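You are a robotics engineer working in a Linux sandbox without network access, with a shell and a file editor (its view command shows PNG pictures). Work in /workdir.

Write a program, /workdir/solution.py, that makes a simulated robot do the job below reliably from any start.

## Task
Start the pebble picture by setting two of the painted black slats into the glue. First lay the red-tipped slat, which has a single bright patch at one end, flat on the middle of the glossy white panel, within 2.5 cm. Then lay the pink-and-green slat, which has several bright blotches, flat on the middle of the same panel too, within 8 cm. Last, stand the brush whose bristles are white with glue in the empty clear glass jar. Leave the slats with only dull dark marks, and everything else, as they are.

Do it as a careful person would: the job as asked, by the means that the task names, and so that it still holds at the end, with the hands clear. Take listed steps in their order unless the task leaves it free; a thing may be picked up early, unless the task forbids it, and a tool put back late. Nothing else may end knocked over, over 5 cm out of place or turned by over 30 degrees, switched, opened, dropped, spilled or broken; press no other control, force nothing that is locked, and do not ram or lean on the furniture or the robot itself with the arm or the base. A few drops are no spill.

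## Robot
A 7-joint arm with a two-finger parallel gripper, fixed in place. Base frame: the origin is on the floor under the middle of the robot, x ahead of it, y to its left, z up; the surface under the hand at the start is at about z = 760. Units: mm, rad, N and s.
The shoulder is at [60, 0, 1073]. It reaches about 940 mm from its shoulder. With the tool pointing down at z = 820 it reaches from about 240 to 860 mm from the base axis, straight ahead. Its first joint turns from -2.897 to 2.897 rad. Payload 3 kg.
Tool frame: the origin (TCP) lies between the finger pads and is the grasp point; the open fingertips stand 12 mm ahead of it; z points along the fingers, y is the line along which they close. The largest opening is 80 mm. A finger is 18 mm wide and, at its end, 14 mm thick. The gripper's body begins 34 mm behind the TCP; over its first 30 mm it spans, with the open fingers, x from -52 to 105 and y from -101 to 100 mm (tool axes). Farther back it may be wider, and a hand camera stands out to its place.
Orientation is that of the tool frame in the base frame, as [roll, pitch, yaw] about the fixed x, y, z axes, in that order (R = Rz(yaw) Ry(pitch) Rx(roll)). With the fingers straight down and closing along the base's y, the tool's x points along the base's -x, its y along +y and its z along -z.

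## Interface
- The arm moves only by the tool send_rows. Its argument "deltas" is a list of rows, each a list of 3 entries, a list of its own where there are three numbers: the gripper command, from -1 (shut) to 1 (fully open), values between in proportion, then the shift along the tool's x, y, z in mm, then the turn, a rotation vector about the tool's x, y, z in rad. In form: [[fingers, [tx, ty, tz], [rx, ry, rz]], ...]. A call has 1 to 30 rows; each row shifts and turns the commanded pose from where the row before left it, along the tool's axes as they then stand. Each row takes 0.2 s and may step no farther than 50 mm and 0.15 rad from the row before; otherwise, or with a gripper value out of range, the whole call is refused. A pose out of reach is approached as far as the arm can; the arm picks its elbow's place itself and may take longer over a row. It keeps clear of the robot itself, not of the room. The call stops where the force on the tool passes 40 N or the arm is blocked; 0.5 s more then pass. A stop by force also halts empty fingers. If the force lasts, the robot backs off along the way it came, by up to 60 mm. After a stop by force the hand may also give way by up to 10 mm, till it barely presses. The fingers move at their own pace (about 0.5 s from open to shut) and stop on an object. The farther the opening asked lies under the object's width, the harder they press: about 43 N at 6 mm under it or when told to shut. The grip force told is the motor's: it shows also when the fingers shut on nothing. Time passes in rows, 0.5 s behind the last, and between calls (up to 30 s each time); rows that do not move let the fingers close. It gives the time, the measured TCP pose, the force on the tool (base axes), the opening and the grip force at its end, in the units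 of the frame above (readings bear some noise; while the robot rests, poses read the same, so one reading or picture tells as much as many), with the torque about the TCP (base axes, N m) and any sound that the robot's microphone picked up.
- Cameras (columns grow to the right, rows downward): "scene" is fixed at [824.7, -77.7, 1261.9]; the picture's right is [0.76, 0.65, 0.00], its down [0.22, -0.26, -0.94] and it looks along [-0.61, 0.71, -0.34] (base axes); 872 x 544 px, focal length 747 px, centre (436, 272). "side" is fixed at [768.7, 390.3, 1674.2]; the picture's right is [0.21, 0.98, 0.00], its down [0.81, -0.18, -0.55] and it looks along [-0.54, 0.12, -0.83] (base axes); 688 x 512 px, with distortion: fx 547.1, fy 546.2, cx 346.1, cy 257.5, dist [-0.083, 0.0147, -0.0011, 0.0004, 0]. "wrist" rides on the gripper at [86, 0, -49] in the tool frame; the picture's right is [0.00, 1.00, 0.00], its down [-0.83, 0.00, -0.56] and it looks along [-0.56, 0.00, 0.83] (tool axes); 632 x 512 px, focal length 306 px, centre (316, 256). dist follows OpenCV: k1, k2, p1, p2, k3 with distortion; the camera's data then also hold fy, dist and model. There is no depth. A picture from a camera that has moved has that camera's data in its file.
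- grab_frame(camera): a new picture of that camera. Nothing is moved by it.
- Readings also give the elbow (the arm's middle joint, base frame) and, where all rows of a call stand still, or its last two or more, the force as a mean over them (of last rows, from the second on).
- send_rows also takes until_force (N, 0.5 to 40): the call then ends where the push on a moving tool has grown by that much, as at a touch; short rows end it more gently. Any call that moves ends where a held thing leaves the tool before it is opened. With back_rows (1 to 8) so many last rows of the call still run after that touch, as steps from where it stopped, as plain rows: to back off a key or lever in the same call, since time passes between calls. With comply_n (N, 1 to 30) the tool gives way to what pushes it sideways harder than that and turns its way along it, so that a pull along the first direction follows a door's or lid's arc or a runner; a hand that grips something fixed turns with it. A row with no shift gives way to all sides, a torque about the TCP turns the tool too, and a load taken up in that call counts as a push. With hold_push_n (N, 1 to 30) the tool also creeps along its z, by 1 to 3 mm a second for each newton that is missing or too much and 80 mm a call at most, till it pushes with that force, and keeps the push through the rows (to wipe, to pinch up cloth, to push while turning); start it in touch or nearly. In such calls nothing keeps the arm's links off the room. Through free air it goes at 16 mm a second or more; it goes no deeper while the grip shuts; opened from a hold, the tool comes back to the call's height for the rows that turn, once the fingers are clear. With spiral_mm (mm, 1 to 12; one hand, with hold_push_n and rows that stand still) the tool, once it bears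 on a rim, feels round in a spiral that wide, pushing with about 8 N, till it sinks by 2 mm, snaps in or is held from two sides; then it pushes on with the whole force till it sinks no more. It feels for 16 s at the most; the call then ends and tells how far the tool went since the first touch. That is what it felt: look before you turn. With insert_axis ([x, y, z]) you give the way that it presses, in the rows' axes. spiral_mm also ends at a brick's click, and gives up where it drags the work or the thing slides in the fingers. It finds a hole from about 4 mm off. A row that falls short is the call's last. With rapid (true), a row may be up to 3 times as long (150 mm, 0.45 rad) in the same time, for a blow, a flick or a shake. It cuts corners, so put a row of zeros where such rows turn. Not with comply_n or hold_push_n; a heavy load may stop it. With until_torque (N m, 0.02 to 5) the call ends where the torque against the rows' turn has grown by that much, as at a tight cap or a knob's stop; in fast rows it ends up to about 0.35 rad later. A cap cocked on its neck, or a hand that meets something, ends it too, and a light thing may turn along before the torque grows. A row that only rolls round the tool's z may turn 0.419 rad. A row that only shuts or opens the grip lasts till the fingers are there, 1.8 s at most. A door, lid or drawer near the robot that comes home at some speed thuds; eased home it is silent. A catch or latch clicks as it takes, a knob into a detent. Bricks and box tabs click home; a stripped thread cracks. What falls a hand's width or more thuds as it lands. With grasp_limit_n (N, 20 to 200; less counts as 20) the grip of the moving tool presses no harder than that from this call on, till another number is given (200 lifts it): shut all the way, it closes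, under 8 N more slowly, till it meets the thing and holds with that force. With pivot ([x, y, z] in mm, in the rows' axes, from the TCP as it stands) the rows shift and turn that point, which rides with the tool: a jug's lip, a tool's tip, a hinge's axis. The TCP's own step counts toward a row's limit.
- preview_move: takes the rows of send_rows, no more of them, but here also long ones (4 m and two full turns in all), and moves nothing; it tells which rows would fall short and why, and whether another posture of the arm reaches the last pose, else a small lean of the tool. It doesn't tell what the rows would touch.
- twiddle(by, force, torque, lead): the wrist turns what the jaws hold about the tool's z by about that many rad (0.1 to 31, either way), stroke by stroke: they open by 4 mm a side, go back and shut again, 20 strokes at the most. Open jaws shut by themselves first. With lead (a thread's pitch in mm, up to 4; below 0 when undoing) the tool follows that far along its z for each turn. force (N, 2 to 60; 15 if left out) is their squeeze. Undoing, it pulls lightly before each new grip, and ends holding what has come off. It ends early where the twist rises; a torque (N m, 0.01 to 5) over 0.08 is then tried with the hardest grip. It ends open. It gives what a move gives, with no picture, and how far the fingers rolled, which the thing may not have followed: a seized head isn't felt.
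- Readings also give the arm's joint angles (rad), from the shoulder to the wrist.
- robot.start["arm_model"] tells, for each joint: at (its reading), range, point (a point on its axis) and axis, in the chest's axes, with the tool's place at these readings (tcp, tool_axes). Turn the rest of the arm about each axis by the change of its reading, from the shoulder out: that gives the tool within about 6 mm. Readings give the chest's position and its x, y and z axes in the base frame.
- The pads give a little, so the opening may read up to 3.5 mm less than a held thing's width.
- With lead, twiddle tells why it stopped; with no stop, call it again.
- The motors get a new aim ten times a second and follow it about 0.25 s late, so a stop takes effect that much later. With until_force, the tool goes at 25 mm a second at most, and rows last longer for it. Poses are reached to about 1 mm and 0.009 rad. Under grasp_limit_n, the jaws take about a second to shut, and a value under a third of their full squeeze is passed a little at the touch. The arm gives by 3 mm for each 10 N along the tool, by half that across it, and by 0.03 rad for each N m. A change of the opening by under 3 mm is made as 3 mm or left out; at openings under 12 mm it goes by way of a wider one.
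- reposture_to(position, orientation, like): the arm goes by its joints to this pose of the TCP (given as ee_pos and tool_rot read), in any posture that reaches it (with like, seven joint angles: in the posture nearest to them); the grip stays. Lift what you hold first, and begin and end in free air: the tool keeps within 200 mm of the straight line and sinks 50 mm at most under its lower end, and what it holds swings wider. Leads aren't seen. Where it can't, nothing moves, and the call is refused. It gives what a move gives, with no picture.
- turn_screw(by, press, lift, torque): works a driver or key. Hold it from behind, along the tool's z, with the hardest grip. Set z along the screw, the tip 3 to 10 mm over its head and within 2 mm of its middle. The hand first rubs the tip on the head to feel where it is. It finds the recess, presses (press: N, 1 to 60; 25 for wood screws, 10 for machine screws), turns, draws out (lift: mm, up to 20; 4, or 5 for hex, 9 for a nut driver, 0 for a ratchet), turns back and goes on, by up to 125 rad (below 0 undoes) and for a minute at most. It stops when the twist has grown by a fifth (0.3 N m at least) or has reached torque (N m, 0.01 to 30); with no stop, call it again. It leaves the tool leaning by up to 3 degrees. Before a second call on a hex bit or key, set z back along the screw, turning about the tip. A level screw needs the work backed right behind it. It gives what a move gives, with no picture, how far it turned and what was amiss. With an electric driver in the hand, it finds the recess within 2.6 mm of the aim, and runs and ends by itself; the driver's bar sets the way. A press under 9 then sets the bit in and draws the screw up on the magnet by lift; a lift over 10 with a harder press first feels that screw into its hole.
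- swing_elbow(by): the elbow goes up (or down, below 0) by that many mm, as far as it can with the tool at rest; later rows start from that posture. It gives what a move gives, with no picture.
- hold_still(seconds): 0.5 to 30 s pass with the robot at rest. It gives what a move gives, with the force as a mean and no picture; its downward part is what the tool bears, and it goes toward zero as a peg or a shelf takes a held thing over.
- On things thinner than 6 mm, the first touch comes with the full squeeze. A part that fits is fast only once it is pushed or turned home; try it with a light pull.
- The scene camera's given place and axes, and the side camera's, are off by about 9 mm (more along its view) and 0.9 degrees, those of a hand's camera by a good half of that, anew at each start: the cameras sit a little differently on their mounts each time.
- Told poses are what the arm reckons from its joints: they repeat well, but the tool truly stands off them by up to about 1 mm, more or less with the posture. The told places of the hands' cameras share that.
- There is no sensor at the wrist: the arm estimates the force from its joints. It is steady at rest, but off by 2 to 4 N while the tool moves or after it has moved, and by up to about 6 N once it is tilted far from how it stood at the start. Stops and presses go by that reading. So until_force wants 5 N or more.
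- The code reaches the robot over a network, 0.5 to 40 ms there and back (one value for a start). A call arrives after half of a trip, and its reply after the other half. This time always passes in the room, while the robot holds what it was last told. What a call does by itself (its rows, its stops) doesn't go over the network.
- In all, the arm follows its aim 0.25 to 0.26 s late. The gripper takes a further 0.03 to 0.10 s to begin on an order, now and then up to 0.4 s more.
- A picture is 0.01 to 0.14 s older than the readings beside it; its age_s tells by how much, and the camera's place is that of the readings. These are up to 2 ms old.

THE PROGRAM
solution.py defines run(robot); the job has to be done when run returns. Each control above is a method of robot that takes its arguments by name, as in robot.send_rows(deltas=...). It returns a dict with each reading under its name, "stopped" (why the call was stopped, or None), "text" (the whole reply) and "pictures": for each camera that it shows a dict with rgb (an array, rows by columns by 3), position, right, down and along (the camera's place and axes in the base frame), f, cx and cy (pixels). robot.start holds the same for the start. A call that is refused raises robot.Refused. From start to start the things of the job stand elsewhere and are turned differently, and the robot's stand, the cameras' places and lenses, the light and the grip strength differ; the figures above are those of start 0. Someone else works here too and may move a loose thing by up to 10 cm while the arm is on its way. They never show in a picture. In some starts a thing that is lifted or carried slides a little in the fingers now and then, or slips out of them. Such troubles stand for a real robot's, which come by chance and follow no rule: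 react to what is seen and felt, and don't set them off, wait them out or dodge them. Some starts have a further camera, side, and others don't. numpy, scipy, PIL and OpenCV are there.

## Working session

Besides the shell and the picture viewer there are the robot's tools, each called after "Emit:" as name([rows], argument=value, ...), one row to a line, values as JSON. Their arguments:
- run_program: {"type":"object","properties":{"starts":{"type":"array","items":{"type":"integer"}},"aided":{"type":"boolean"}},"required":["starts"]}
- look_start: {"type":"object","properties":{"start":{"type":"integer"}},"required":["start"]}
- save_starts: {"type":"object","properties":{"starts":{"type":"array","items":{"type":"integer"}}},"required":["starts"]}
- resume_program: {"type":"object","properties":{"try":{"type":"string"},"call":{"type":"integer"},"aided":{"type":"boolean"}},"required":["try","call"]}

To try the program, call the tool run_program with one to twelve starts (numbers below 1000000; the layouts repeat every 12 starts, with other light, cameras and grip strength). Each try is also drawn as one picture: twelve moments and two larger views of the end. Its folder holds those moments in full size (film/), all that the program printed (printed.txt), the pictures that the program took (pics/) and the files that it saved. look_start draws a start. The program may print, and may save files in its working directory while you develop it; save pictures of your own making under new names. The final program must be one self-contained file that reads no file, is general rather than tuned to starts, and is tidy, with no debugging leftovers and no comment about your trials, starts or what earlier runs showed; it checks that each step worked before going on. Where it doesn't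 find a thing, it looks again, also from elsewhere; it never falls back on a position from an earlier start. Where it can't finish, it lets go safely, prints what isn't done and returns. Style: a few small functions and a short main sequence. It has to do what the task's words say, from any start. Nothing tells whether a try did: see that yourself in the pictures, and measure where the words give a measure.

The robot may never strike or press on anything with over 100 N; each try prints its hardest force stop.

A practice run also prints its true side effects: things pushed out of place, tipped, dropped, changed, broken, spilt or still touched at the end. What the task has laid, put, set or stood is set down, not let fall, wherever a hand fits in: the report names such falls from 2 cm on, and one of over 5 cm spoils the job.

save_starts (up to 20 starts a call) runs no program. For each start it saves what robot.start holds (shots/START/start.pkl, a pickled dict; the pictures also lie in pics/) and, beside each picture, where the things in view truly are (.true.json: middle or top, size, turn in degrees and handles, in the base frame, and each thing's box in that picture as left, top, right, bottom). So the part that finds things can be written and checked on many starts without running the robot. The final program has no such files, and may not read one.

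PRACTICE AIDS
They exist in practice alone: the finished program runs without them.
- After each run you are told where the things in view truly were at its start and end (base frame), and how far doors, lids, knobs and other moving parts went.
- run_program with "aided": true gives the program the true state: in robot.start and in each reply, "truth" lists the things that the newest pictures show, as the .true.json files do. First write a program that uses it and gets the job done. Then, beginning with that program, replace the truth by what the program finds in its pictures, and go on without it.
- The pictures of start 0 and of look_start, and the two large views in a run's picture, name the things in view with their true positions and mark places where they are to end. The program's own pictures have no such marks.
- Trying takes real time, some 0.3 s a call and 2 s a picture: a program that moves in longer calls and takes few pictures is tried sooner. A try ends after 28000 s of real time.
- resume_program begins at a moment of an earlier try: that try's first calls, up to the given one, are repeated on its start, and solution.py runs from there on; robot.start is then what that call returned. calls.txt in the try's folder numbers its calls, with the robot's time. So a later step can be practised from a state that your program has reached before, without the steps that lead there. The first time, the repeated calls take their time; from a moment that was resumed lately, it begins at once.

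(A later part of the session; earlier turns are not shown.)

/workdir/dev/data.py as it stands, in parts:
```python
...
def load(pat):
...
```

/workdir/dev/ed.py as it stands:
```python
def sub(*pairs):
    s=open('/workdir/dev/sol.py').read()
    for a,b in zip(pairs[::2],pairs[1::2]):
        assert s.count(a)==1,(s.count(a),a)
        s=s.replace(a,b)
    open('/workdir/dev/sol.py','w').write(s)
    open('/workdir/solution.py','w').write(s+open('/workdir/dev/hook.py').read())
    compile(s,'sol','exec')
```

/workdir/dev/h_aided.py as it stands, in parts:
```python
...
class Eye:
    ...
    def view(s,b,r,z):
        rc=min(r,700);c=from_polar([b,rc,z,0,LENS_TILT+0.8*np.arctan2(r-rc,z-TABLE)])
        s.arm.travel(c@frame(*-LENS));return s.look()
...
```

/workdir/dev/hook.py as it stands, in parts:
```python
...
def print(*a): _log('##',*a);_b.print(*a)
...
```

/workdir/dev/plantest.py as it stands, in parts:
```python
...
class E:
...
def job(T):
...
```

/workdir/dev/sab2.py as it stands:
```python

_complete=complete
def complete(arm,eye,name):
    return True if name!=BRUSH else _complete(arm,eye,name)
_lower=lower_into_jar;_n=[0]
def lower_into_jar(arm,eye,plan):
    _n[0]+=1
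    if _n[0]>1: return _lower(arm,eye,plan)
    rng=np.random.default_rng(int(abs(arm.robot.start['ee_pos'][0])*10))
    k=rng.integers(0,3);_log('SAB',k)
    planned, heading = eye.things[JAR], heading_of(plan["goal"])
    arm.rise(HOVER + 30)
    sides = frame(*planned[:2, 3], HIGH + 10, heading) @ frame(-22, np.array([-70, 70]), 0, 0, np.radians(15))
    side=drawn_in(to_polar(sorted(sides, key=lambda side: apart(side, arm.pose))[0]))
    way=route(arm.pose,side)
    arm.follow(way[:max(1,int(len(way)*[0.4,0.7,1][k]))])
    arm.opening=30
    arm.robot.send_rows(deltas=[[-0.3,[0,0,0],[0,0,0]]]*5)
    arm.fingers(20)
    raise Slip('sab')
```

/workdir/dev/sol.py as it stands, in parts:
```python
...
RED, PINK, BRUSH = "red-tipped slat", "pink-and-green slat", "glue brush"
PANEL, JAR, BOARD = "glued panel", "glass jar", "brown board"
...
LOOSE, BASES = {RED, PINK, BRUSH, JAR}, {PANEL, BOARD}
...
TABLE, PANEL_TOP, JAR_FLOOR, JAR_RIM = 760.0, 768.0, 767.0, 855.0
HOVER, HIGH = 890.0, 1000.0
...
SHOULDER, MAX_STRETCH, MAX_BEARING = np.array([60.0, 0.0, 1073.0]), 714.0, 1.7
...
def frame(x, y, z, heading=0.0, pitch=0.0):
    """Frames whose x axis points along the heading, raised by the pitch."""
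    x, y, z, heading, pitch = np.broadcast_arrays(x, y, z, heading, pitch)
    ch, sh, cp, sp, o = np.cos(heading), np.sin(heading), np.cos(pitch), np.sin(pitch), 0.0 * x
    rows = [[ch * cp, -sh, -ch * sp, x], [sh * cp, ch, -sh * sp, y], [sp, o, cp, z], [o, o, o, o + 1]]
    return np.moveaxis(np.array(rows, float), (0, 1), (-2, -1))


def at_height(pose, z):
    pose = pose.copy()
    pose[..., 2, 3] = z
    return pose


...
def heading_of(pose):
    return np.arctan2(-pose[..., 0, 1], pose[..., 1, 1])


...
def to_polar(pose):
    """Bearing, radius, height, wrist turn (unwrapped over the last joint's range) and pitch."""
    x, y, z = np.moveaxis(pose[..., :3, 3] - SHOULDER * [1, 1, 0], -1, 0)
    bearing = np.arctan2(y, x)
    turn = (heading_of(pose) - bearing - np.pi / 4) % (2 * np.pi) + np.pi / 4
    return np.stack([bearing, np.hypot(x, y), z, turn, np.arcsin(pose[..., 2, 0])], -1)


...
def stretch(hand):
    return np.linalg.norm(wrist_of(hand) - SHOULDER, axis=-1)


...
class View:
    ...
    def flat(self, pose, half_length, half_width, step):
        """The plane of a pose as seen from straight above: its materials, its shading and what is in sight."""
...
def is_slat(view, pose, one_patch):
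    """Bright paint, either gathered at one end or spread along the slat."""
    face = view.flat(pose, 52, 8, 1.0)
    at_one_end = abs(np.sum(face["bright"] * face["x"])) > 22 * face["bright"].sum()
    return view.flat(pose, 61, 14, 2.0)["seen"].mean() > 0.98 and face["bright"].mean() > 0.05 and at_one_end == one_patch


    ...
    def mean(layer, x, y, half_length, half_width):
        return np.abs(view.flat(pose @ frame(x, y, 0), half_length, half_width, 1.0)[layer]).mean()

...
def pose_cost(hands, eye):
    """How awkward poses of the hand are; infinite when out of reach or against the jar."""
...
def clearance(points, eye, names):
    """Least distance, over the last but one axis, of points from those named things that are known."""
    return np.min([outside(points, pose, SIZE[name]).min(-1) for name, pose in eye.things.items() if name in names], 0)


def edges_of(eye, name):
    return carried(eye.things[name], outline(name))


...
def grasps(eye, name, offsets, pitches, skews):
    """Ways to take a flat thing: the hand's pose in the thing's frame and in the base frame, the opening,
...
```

```bash
cd /workdir; for s in 200 201 203 209 210; do echo == $s; grep -v "look\|repo" runs/018_start$s/trace.txt | grep -B8 "## Setback" | cut -c1-150; done; grep -A3 SAB runs/018_*/trace.txt | grep "TRUTH\|SAB" | cut -c1-100
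```

```text
== 200
19 send 10 27.0 [608.3, 114.5, 796.6] w 33.3 F [1, 0, 0] q [1.0, 0.8, -0.9, 2.3, -1.1, -0.4, -1.5]   
20 send 14 29.7 [609.2, 114.5, 775.3] w 33.3 F [2, 1, 2] q [1.0, 0.9, -0.9, 2.3, -1.0, -0.5, -1.6] stopped in row 11: the force on the tool changed by
21 send 1 30.4 [609.1, 114.5, 775.6] w 33.3 F [2, 1, -1] q [1.0, 0.9, -0.9, 2.3, -1.0, -0.5, -1.6]   
22 send 11 33.3 [609.1, 114.6, 775.7] w 14.8 F [2, 1, -1] q [1.0, 0.9, -0.9, 2.3, -1.0, -0.5, -1.6]   
SAB 1
   TRUTH glue  [653.0, 112.0, 764.0] -6.0 0
23 send 4 35.1 [609.2, 114.4, 889.0] w 0.0 F [2, 0, 0] q [0.5, 0.3, -0.4, 2.4, -1.1, -0.0, -1.8] stopped in row 4: the held thing left the tool; the c
24 send 3 36.4 [609.2, 114.6, 889.1] w 20.0 F [2, 0, 0] q [0.5, 0.3, -0.4, 2.4, -1.1, -0.0, -1.8]   
## Setback with the glue brush: it slipped out of the fingers.
--
38 send 14 58.6 [600.1, 117.4, 775.7] w 33.0 F [2, 2, 0] q [1.0, 0.9, -0.9, 2.3, -0.9, -0.5, -1.6] stopped in row 10: the force on the tool changed by
39 send 1 59.3 [599.8, 117.4, 776.7] w 33.0 F [2, 1, -1] q [1.0, 0.9, -0.9, 2.3, -0.9, -0.5, -1.6]   
40 send 11 62.0 [599.8, 117.4, 776.7] w 14.3 F [2, 1, -1] q [1.0, 0.9, -0.9, 2.3, -0.9, -0.5, -1.6]   
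   TRUTH glue  [652.0, 112.0, 878.0] -6.0 0
41 send 4 63.5 [599.1, 116.9, 890.3] w 14.3 F [-1, 0, 0] q [0.6, 0.3, -0.5, 2.4, -1.1, -0.0, -1.8]   
   TRUTH glue  [653.0, 114.0, 764.0] -17.0 1
42 send 1 64.3 [598.7, 117.4, 919.9] w 0.0 F [1, 0, -2] q [0.5, 0.2, -0.4, 2.4, -1.0, 0.1, -2.0] stopped in row 1: the held thing left the tool; the c
43 send 3 65.6 [598.8, 117.5, 919.8] w 20.0 F [1, 0, -2] q [0.5, 0.2, -0.4, 2.4, -1.0, 0.1, -2.0]   
## Setback with the glue brush: it slipped out of the fingers.
== 201
13 send 10 20.8 [561.4, -356.2, 796.5] w 33.0 F [0, -2, -2] q [-0.9, 0.8, 0.2, 1.5, 0.1, 1.2, 0.5]   
14 send 14 23.4 [561.1, -356.7, 776.3] w 33.0 F [1, 1, -1] q [-0.9, 0.9, 0.2, 1.5, 0.1, 1.2, 0.6] stopped in row 10: the force on the tool changed by 
15 send 1 24.1 [560.9, -356.5, 777.3] w 33.0 F [2, 0, -1] q [-0.9, 0.9, 0.2, 1.5, 0.1, 1.2, 0.6]   
16 send 11 27.0 [560.9, -356.4, 777.3] w 14.3 F [2, 0, -1] q [-0.9, 0.9, 0.2, 1.5, 0.1, 1.2, 0.6]   
SAB 2
   TRUTH glue  [548.0, -300.0, 764.0] 104.0 0
17 send 4 28.0 [561.8, -356.9, 865.1] w 0.0 F [2, -2, -2] q [-0.9, 0.7, 0.2, 1.5, 0.1, 1.3, 0.6] stopped in row 4: the held thing left the tool; the c
18 send 3 29.3 [561.8, -356.9, 864.9] w 20.0 F [0, 0, -2] q [-0.9, 0.7, 0.2, 1.5, 0.1, 1.3, 0.6]   
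## Setback with the glue brush: it slipped out of the fingers.
== 203
15 send 10 23.7 [381.2, 594.5, 796.3] w 33.1 F [0, -1, -2] q [1.4, 0.7, -0.3, 1.9, -0.7, 0.3, -1.6]   
16 send 14 26.3 [381.0, 594.6, 776.0] w 33.1 F [0, 0, -1] q [1.4, 0.8, -0.3, 1.8, -0.7, 0.3, -1.5] stopped in row 11: the force on the tool changed by
17 send 1 27.0 [380.9, 594.1, 777.0] w 33.1 F [0, 0, -2] q [1.4, 0.8, -0.3, 1.9, -0.7, 0.3, -1.5]   
18 send 11 30.2 [380.9, 594.1, 777.0] w 14.5 F [0, 0, -2] q [1.4, 0.8, -0.3, 1.9, -0.7, 0.3, -1.5]   
SAB 1
   TRUTH glue  [439.0, 607.0, 764.0] 13.0 0
19 send 4 31.2 [380.6, 594.0, 864.7] w 0.0 F [0, -1, -2] q [1.4, 0.6, -0.3, 1.9, -0.7, 0.4, -1.6] stopped in row 4: the held thing left the tool; the 
20 send 3 32.5 [380.7, 593.8, 864.8] w 20.0 F [0, 0, -2] q [1.4, 0.6, -0.3, 1.9, -0.7, 0.4, -1.6]   
## Setback with the glue brush: it slipped out of the fingers.
== 209
13 send 4 20.5 [467.2, 522.1, 890.1] w 79.9 F [1, 0, 1] q [0.5, 0.5, 0.4, 2.0, -0.3, 0.3, -3.2]   
15 send 10 25.1 [468.3, 522.6, 796.2] w 32.9 F [1, 0, 1] q [0.6, 0.7, 0.3, 2.0, -0.4, 0.1, -3.1]   
16 send 14 28.1 [467.2, 523.3, 774.7] w 32.9 F [-1, 0, 0] q [0.6, 0.8, 0.2, 2.0, -0.5, 0.1, -3.0] stopped in row 12: the force on the tool changed by 
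17 send 1 28.8 [467.2, 523.4, 775.5] w 32.9 F [0, 1, -2] q [0.6, 0.8, 0.2, 2.0, -0.5, 0.1, -3.0]   
18 send 11 31.5 [467.3, 523.3, 775.5] w 14.4 F [0, 1, -2] q [0.6, 0.8, 0.2, 2.0, -0.5, 0.1, -3.0]   
SAB 2
19 send 4 33.0 [467.7, 523.5, 889.9] w 0.0 F [1, 1, 0] q [0.4, 0.5, 0.4, 2.0, -0.4, 0.3, -3.1] stopped in row 4: the held thing left the tool; the com
20 send 3 34.4 [467.8, 523.4, 889.9] w 20.0 F [1, 1, 0] q [0.4, 0.5, 0.4, 2.0, -0.4, 0.3, -3.1]   
## Setback with the glue brush: it slipped out of the fingers.
== 210
17 send 10 26.4 [321.6, 545.7, 796.9] w 33.0 F [2, 0, 2] q [1.5, 0.7, -0.3, 1.9, -0.5, 0.8, -1.0]   
18 send 14 29.2 [321.2, 547.1, 775.9] w 33.0 F [0, 0, 2] q [1.5, 0.7, -0.3, 1.9, -0.5, 0.7, -1.0] stopped in row 11: the force on the tool changed by 
19 send 1 30.7 [321.2, 547.0, 776.0] w 33.0 F [0, 0, 0] q [1.5, 0.7, -0.3, 1.9, -0.5, 0.7, -1.0]   
20 send 11 33.9 [321.2, 546.9, 776.0] w 14.5 F [0, 0, 0] q [1.5, 0.7, -0.3, 1.9, -0.5, 0.7, -1.0]   
SAB 1
   TRUTH glue  [343.0, 535.0, 764.0] -36.0 0
21 send 4 35.3 [320.7, 546.4, 890.0] w 0.0 F [0, 0, 0] q [1.5, 0.5, -0.3, 1.9, -0.5, 0.9, -1.1] stopped in row 4: the held thing left the tool; the co
22 send 3 36.7 [320.8, 546.5, 890.1] w 20.0 F [0, 1, 0] q [1.5, 0.5, -0.3, 1.9, -0.5, 0.9, -1.1]   
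## Setback with the glue brush: it slipped out of the fingers.
runs/018_start200/trace.txt:SAB 1
runs/018_start200/trace.txt-   TRUTH glue  [653.0, 112.0, 764.0] -6.0 0
runs/018_start201/trace.txt:SAB 2
runs/018_start201/trace.txt-   TRUTH glue  [548.0, -300.0, 764.0] 104.0 0
runs/018_start202/trace.txt:SAB 2
runs/018_start202/trace.txt-   TRUTH glue  [747.0, 22.0, 877.0] -40.0 0
runs/018_start202/trace.txt-   TRUTH glue  [748.0, 21.0, 907.0] -40.0 0
runs/018_start203/trace.txt:SAB 1
runs/018_start203/trace.txt-   TRUTH glue  [439.0, 607.0, 764.0] 13.0 0
runs/018_start204/trace.txt:SAB 2
runs/018_start204/trace.txt-   TRUTH glue  [495.0, 544.0, 878.0] 51.0 0
runs/018_start204/trace.txt-   TRUTH glue  [496.0, 544.0, 907.0] 51.0 0
runs/018_start206/trace.txt:SAB 0
runs/018_start206/trace.txt-   TRUTH glue  [484.0, 568.0, 878.0] 54.0 0
runs/018_start206/trace.txt-   TRUTH glue  [484.0, 568.0, 909.0] 54.0 0
runs/018_start207/trace.txt:SAB 1
runs/018_start207/trace.txt-   TRUTH glue  [240.0, 521.0, 877.0] -151.0 1
runs/018_start207/trace.txt-   TRUTH glue  [240.0, 522.0, 908.0] -151.0 1
runs/018_start209/trace.txt:SAB 2
runs/018_start210/trace.txt:SAB 1
runs/018_start210/trace.txt-   TRUTH glue  [343.0, 535.0, 764.0] -36.0 0
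runs/018_start211/trace.txt:SAB 2
runs/018_start211/trace.txt-   TRUTH glue  [465.0, 621.0, 877.0] 146.0 1
runs/018_start211/trace.txt-   TRUTH glue  [465.0, 621.0, 907.0] 146.0 1
```

```bash
cd /workdir; cat dev/plantest.py; python - <<'E'
import pickle,numpy as np
L=pickle.load(open('/workdir/dev/layouts.pkl','rb'))
print(type(L),len(L))
x=L[0] if isinstance(L,list) else list(L.values())[0]
print(x if not isinstance(x,dict) else {k:(v if not hasattr(v,'shape') else v[:3,3]) for k,v in list(x.items())[:8]})
E
```

```text
import sys,json,glob,time,pickle;sys.path.insert(0,'dev')
import numpy as np
from sol import *
NAMES={'red-tipped slat':RED,'pink-and-green slat':PINK,'glued panel':PANEL,'glue brush':BRUSH,'rinsing jar':JAR,'painted board':BOARD}
def truth(i):
    T={}
    for d in glob.glob('shots/*'):
        if int(d[6:])%12!=i: continue
        for f in glob.glob(d+'/pics/*.true.json'):
            for t in json.load(open(f))['things']:
                n=NAMES.get(t['name'])
                if n is None or (n==PANEL and 'top' not in t): continue
                c=t.get('centre',t.get('top'))
                T[n]=frame(c[0],c[1],TABLE if n in(BRUSH,JAR) else PANEL_TOP,np.radians(t['yaw'])+(0 if n==BRUSH else np.pi/2))
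    if BOARD not in T: T[BOARD]=frame(68,706,PANEL_TOP,np.radians(89))
    return T
class E:
    def __init__(s,T): s.things=dict(T);s.failed_grasps=[]
    def is_bare_table(s,p): return np.ones(len(p),bool)
def show(tag,e,n,p):
    if p is None: return f'{tag} NONE'
    h=p['hold'];end=p['goal']@h
    return '%s c%.0f s%.0f p%.0f k%.0f r%.0f,%.0f t%.0f,%.0f %s'%(tag,p['cost'],h[0,3],np.degrees(np.arcsin(h[2,0])),np.degrees(np.arcsin(np.sin(heading_of(p['hand'])-heading_of(e.things[n])))),stretch(p['hand']),stretch(end),np.degrees(to_polar(p['hand'])[3]),np.degrees(to_polar(end)[3]),'' if p['feel'] else 'NOFEEL')
def job(T):
    e=E(T);o=[];ok=True
    for n in (RED,PINK):
        p=slat_plan(e,n);o.append(show(n[:4],e,n,p))
        if p is None: return False,o
        o[-1]+=' d%.0f a%.0f'%(apart(p['goal'],T[PANEL]),np.degrees(heading_of(p['goal'])-heading_of(T[PANEL]))%180);e.things[n]=p['goal']
    p=jar_plan(e)
    if p is None or p['cost']>12:
        q=parking_plan(e);o.append(show('park',e,BRUSH,q))
        if q: e.things[BRUSH]=q['goal'];p=jar_plan(e)
    o.append(show('jar',e,BRUSH,p))
    return p is not None,o
if __name__=='__main__':
    L=[truth(i) for i in range(12)];pickle.dump(L,open('dev/layouts.pkl','wb'))
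    for i,T in enumerate(L):
        B=np.linalg.inv(T[BOARD])
        print(i,'board',T[BOARD][:2,3],np.degrees(heading_of(T[BOARD])).round(),{n[:7]:(*(B@T[n])[:2,3].round().astype(int).tolist(),int(np.degrees(heading_of(B@T[n])))) for n in (RED,PINK,PANEL,BRUSH,JAR)})
        t=time.time();print('   ',' | '.join(job(T)[1]),round(time.time()-t,1))
<class 'list'> 12
{'red-tipped slat': array([232., 727., 768.]), 'glued panel': array([346., 707., 768.]), 'pink-and-green slat': array([149., 756., 768.]), 'glue brush': array([530., 668., 760.]), 'glass jar': array([268., 488., 760.]), 'brown board': array([164., 705., 768.])}
```

```bash
cd /workdir; python - <<'E'
import pickle,numpy as np,sys
sys.path.insert(0,'dev')
from sol import *
L=pickle.load(open('dev/layouts.pkl','rb'))
fix={5:(64,706,89),6:(64,706,89),8:(655,436,-1),10:(655,436,-1),11:(64,706,89)}
for i,T in enumerate(L):
    print(i,T[BOARD][:2,3],np.degrees(heading_of(T[BOARD])).round(),{n[:7]:(*T[n][:2,3].astype(int).tolist(),int(np.degrees(heading_of(T[n])))) for n in (RED,PINK,PANEL,BRUSH,JAR)})
E
grep -h -o "brownb\[[-0-9,]*\]" runs/017_start20[0-9]/trace.txt runs/017_start21[01]/trace.txt -m1
```

```text
0 [164. 705.] 89.0 {'red-tip': (232, 727, 88), 'pink-an': (149, 756, 158), 'glued p': (346, 707, 92), 'glue br': (530, 668, -141), 'glass j': (268, 488, -29)}
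1 [114. 705.] 89.0 {'red-tip': (157, 753, 88), 'pink-an': (88, 732, 90), 'glued p': (296, 707, 92), 'glue br': (436, 791, -106), 'glass j': (628, 340, 158)}
2 [114. 705.] 89.0 {'red-tip': (161, 754, 88), 'pink-an': (117, 728, -91), 'glued p': (303, 686, -83), 'glue br': (492, 630, 56), 'glass j': (270, 446, 90)}
3 [114. 705.] 89.0 {'red-tip': (144, 760, 88), 'pink-an': (64, 737, 126), 'glued p': (334, 798, -9), 'glue br': (240, 521, -152), 'glass j': (410, 377, 12)}
4 [ 68. 706.] 89.0 {'red-tip': (114, 718, 88), 'pink-an': (27, 727, 95), 'glued p': (246, 707, 92), 'glue br': (436, 778, -167), 'glass j': (324, 477, 97)}
5 [ 68. 706.] 89.0 {'red-tip': (225, 700, 88), 'pink-an': (137, 716, 19), 'glued p': (400, 789, 26), 'glue br': (486, 563, 64), 'glass j': (472, 367, -91)}
6 [ 64. 705.] 89.0 {'red-tip': (109, 702, 88), 'pink-an': (30, 704, 149), 'glued p': (246, 707, 92), 'glue br': (368, 519, -29), 'glass j': (468, 352, -164)}
7 [114. 705.] 89.0 {'red-tip': (138, 738, 88), 'pink-an': (88, 732, 90), 'glued p': (296, 707, 92), 'glue br': (464, 621, 146), 'glass j': (457, 417, 122)}
8 [ 68. 706.] 89.0 {'red-tip': (682, 379, -2), 'pink-an': (698, 450, -138), 'glued p': (721, 237, -178), 'glue br': (662, 109, -5), 'glass j': (343, 358, 176)}
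9 [ 705. -114.] -1.0 {'red-tip': (751, -151, -2), 'pink-an': (723, -51, 10), 'glued p': (792, -341, 22), 'glue br': (547, -297, 104), 'glass j': (437, -187, 23)}
10 [ 68. 706.] 89.0 {'red-tip': (707, 364, -2), 'pink-an': (654, 477, -93), 'glued p': (734, 213, -7), 'glue br': (749, 22, -40), 'glass j': (437, 175, -151)}
11 [ 68. 706.] 89.0 {'red-tip': (195, 803, 88), 'pink-an': (138, 782, 90), 'glued p': (402, 834, 100), 'glue br': (441, 609, 13), 'glass j': (485, 454, 0)}
brownb[659,440]
brownb[709,-108]
brownb[661,434]
brownb[161,758]
brownb[168,708]
brownb[107,709]
brownb[115,706]
brownb[115,705]
brownb[59,709]
brownb[163,706]
brownb[65,709]
brownb[115,709]
```

```bash
cd /workdir; cat > dev/mc.py <<'E'
import sys;sys.path.insert(0,'dev')
from plantest import *
from multiprocessing import Pool
L=pickle.load(open('dev/layouts.pkl','rb'))
for i,b in {4:(64,705,89),5:(164,705,89),8:(655,436,-1),10:(655,436,-1),11:(164,755,89)}.items(): L[i][BOARD]=frame(b[0],b[1],PANEL_TOP,np.radians(b[2]))
def sample(seed):
    r=np.random.default_rng(seed)
    while True:
        B=L[r.integers(12)][BOARD];T={BOARD:B}
        def rel(n,j,t):
            S=L[r.integers(12)];p=B@np.linalg.inv(S[BOARD])@S[n];return frame(*(p[:2,3]+r.uniform(-j,j,2)),p[2,3],heading_of(p)+r.uniform(-t,t))
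        T[RED]=rel(RED,10,0);T[PINK]=rel(PINK,15,1.5);T[PANEL]=rel(PANEL,15,.3);T[BRUSH]=rel(BRUSH,50,3.2);T[JAR]=rel(JAR,50,0)
        e=E(T);c=lambda a,b:min(clearance(edges_of(e,a),e,{b}),clearance(edges_of(e,b),e,{a}))
        if c(RED,PINK)<3 or c(PANEL,BOARD)<0 or min(c(BRUSH,n) for n in(PANEL,BOARD,JAR))<20 or min(c(JAR,n) for n in(PANEL,BOARD))<30: continue
        if max(np.hypot(*T[n][:2,3]) for n in T)>930 or np.hypot(*T[JAR][:2,3])<450: continue
        return T
def one(s):
    T=sample(s);ok,o=job(T);return s,ok,o
if __name__=='__main__':
    with Pool(2) as P: R=P.map(one,range(int(sys.argv[1]),int(sys.argv[2])))
    print(sum(r[1] for r in R),len(R),'parked',sum(any('park' in x for x in r[2]) for r in R))
    for s,ok,o in R:
        cs=[float(x.split(' c')[1].split()[0]) for x in o if 'NONE' not in x]
        if not ok or max(cs)>30:
            T=sample(s);print(s,' | '.join(o));print('     ',{n[:7]:(*T[n][:2,3].astype(int).tolist(),int(np.degrees(heading_of(T[n])))) for n in (RED,PINK,PANEL,BRUSH,JAR)})
E
time OMP_NUM_THREADS=1 python dev/mc.py 0 200
```

```text
198 200 parked 89
16 red- c6 s0 p0 k-0 r656,664 t184,120  d0 a90 | pink c13 s0 p10 k-0 r677,684 t209,298  d47 a90 | park NONE | jar NONE
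      {'red-tip': (135, 734, 88), 'pink-an': (55, 727, 119), 'glued p': (299, 707, 101), 'glue br': (486, 765, 144), 'glass j': (420, 419, 0)}
132 red- c5 s0 p0 k-0 r659,645 t182,96  d0 a90 | pink c13 s0 p0 k-0 r639,599 t225,276  d47 a90 | park NONE | jar NONE
      {'red-tip': (117, 739, 88), 'pink-an': (-8, 718, 140), 'glued p': (248, 703, 80), 'glue br': (407, 816, -28), 'glass j': (436, 421, 122)}
real	0m16.927s
user	0m29.522s
sys	0m1.613s
```

```bash
cd /workdir; cat > /tmp/f.py <<'E'
import sys;sys.path.insert(0,'dev')
from mc import *
for s in (16,132):
    T=sample(s);e=E(T)
    o=grasps(e,BRUSH,range(-40,21,10),(-15,0,10,20,30,36),(0,-20,20,-40,40,-55,55))
    h=o['hand'];r=np.maximum(stretch(h),stretch(at_height(h,HOVER)));i=np.argsort(r)[:6]
    print(to_polar(T[BRUSH])*[57.3,1,1,57.3,1]);print(np.c_[r[i],stretch(h)[i],to_polar(h[i])*[57.3,1,1,57.3,57.3],o['hold'][i,0,3],o['cost'][i]].round())
E
python /tmp/f.py; OMP_NUM_THREADS=1 python dev/mc.py 200 1500 | cut -c1-230 | tail -60
```

```text
[ 60.84602614 876.11445356 760.          83.22544227   0.        ]
[[713. 713.  58. 872. 777. 391.  36. -40.  inf]
 [713. 713.  59. 873. 777. 390.  36. -30.  inf]
 [714. 714.  60. 874. 777. 390.  36. -20.  inf]
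 [714. 714.  60. 875. 777. 389.  36. -10.  inf]
 [715. 715.  61. 876. 777. 388.  36.   0.  inf]
 [716. 716.  61. 877. 777. 388.  36.  10.  inf]]
[ 66.95966434 887.42368514 760.         264.87318637   0.        ]
[[726. 726.  66. 886. 777. 391.  36.  20.  inf]
 [727. 727.  66. 887. 777. 391.  36.  10.  inf]
 [727. 727.  67. 887. 777. 390.  36.   0.  inf]
 [727. 727.  68. 888. 777. 389.  36. -10.  inf]
 [728. 728.  68. 889. 777. 389.  36. -20.  inf]
 [729. 729.  69. 891. 777. 388.  36. -30.  inf]]
1293 1300 parked 556
226 red- c8 s-10 p20 k0 r601,689 t366,303  d0 a100 | pink c13 s0 p0 k0 r613,677 t251,304  d50 a100 | park c31 s20 p36 k40 r711,655 t381,180  | jar c2 s-54 p30 k0 r382,629 t360,354 
      {'red-tip': (160, 744, 88), 'pink-an': (78, 695, 159), 'glued p': (311, 768, -84), 'glue br': (469, 786, -57), 'glass j': (395, 490, -61)}
309 red- c5 s0 p0 k-0 r673,633 t184,122 NOFEEL d0 a90 | pink c12 s0 p0 k-0 r682,667 t243,300  d47 a90 | park c54 s-20 p36 k-55 r711,686 t320,145  | jar c1 s-62 p30 k0 r482,521 t322,318 
      {'red-tip': (142, 750, 88), 'pink-an': (48, 764, 153), 'glued p': (264, 685, -74), 'glue br': (349, 814, 154), 'glass j': (455, 328, -164)}
427 red- c5 s0 p0 k-0 r678,639 t186,108  d0 a90 | pink c12 s0 p0 k0 r623,680 t234,286  d47 a90 | park NONE | jar NONE
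      {'red-tip': (165, 753, 88), 'pink-an': (63, 705, -35), 'glued p': (290, 683, -90), 'glue br': (436, 811, 139), 'glass j': (261, 496, -29)}
444 red- c5 s0 p0 k-0 r671,672 t192,118  d0 a90 | pink c12 s0 p0 k0 r665,627 t155,119  d47 a90 | park NONE | jar NONE
      {'red-tip': (238, 732, 88), 'pink-an': (152, 741, -121), 'glued p': (360, 692, 94), 'glue br': (552, 745, -47), 'glass j': (342, 434, 90)}
454 red- c6 s0 p0 k-0 r667,620 t182,98  d0 a90 | pink c12 s0 p0 k0 r641,664 t235,277  d47 a90 | park NONE | jar NONE
      {'red-tip': (106, 748, 88), 'pink-an': (27, 722, -32), 'glued p': (238, 679, -96), 'glue br': (444, 814, -2), 'glass j': (543, 306, 158)}
483 red- c6 s0 p0 k-0 r674,670 t188,108  d0 a90 | pink c13 s0 p0 k-0 r668,624 t227,288  d47 a90 | park NONE | jar NONE
      {'red-tip': (188, 745, 88), 'pink-an': (119, 748, 132), 'glued p': (340, 699, 85), 'glue br': (454, 807, -73), 'glass j': (453, 420, 0)}
584 red- c5 s0 p0 k-0 r649,671 t186,118  d0 a90 | pink c13 s0 p0 k-0 r654,627 t210,299  d47 a90 | park NONE | jar NONE
      {'red-tip': (167, 723, 88), 'pink-an': (91, 735, 117), 'glued p': (305, 713, 99), 'glue br': (520, 751, 148), 'glass j': (183, 438, 114)}
836 red- c6 s0 p0 k-0 r670,633 t182,101  d0 a90 | pink c12 s0 p0 k-0 r662,676 t170,99  d47 a90 | park c34 s10 p36 k55 r714,682 t376,146  | jar c1 s-54 p30 k0 r459,579 t323,318 
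      {'red-tip': (107, 750, 88), 'pink-an': (52, 744, 80), 'glued p': (248, 689, -94), 'glue br': (393, 818, -41), 'glass j': (338, 499, 97)}
998 red- c5 s0 p0 k-0 r643,643 t184,99  d0 a90 | pink c12 s0 p0 k-0 r648,596 t105,99  d47 a90 | park c35 s20 p36 k55 r713,664 t374,130  | jar c1 s-54 p30 k0 r488,549 t304,302 
      {'red-tip': (135, 721, 88), 'pink-an': (39, 730, 16), 'glued p': (257, 697, 83), 'glue br': (485, 779, -50), 'glass j': (379, 464, 122)}
1116 red- c6 s0 p0 k-0 r675,665 t184,99  d0 a90 | pink c12 s0 p0 k-0 r612,618 t172,99  d47 a90 | park NONE | jar NONE
      {'red-tip': (138, 753, 88), 'pink-an': (78, 694, 80), 'glued p': (288, 711, 80), 'glue br': (441, 791, -36), 'glass j': (390, 411, 0)}
1162 red- c5 s0 p0 k-0 r639,641 t183,117  d0 a90 | pink c11 s0 p0 k0 r672,678 t141,114  d47 a90 | park NONE | jar NONE
      {'red-tip': (122, 719, 88), 'pink-an': (55, 754, -128), 'glued p': (245, 699, -78), 'glue br': (407, 809, -17), 'glass j': (372, 372, 12)}
```

```bash
cd /workdir; awk 'length>120{print FILENAME":"FNR": "length": "$0}' dev/sol.py; python -m pyflakes dev/sol.py 2>&1 | head; python - <<'E'
import ast,re
s=open('/workdir/dev/sol.py').read();t=ast.parse(s)
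for n in ast.walk(t):
    if isinstance(n,ast.FunctionDef):
        c=len(re.findall(r'\b'+n.name+r'\b',s))
        if c<2 or n.end_lineno-n.lineno>19: print(n.name,c,n.end_lineno-n.lineno+1)
for n in t.body:
    if isinstance(n,ast.Assign):
        for x in ast.walk(n.targets[0]):
            if isinstance(x,ast.Name) and len(re.findall(r'\b'+x.id+r'\b',s))<2: print('unused',x.id)
E
```

```text
dev/sol.py:376: 122:     return view.flat(pose, 61, 14, 2.0)["seen"].mean() > 0.98 and face["bright"].mean() > 0.05 and at_one_end == one_patch
dev/sol.py:416: 121:          PINK: (slat_pattern, lambda view, pose: is_slat(view, pose, False), PANEL_TOP + 4, 3.0, range(0, 180, 9), 0.76),
dev/sol.py:647: 129:              + np.maximum(10 - clearance(grip, eye, LOOSE - {name} | BASES), 0) + np.maximum(to_polar(ends)[:, 1] - 760, 0) / 10)
python3.13: No module named pyflakes
grasps 3 22
run 1 13
```

```bash
cd /workdir; python - <<'E'
import sys;sys.path[:0]=['dev']
from ed import sub
sub('''    face = view.flat(pose, 52, 8, 1.0)
    at_one_end = abs(np.sum(face["bright"] * face["x"])) > 22 * face["bright"].sum()
    return view.flat(pose, 61, 14, 2.0)["seen"].mean() > 0.98 and face["bright"].mean() > 0.05 and at_one_end == one_patch
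''','''    face, in_sight = view.flat(pose, 52, 8, 1.0), view.flat(pose, 61, 14, 2.0)["seen"].mean() > 0.98
    at_one_end = abs(np.sum(face["bright"] * face["x"])) > 22 * face["bright"].sum()
    return in_sight and face["bright"].mean() > 0.05 and at_one_end == one_patch
''',
'lambda view, pose: is_slat(view, pose, True)','partial(is_slat, one_patch=True)',
'lambda view, pose: is_slat(view, pose, False)','partial(is_slat, one_patch=False)',
'import itertools\n','from functools import partial\nfrom itertools import product\n',
'itertools.product(','product(',
'''    costs = (pose_cost(starts, eye) + pose_cost(ends, eye) + length / 30
             + np.maximum(10 - clearance(grip, eye, LOOSE - {name} | BASES), 0) + np.maximum(to_polar(ends)[:, 1] - 760, 0) / 10)
''','''    crowding = np.maximum(10 - clearance(grip, eye, LOOSE - {name} | BASES), 0)
    too_far = np.maximum(to_polar(ends)[:, 1] - 760, 0)
    costs = pose_cost(starts, eye) + pose_cost(ends, eye) + length / 30 + crowding + too_far / 10
''',
'''def run(robot):
    arm = Arm(robot)
''','''def run(robot):
    """Do the three steps in their order, then go through them once more to see that each still holds."""
    arm = Arm(robot)
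''',
'''RED, PINK, BRUSH = "red''','''# The things: names, length and width, and heights over the floor.
RED, PINK, BRUSH = "red''',
'''SHOULDER, MAX_STRETCH''','''# The robot: its reach, and the shape of its hand in the hand's frame.
SHOULDER, MAX_STRETCH''',
'''def lay_slat(arm, eye, name):
''','''def lay_slat(arm, eye, name):
    """Lay a slat on the panel, after pushing it into the open if the fingers keep missing it."""
''',
'''def stand_brush(arm, eye):
''','''def stand_brush(arm, eye):
    """Stand the brush in the jar, by way of bare table if its handle is awkward to take where it lies."""
''',
'''class Arm:
''','''class Arm:
    """Moves the hand by poses, and notices stops and lost loads."""

''')
E
awk 'length>120{print FILENAME":"FNR": "length": "$0}' dev/sol.py; wc -l dev/sol.py solution.py; python -c "
import sys;sys.path.insert(0,'dev');import sol"
```

```text
  866 dev/sol.py
  916 solution.py
 1782 total
```

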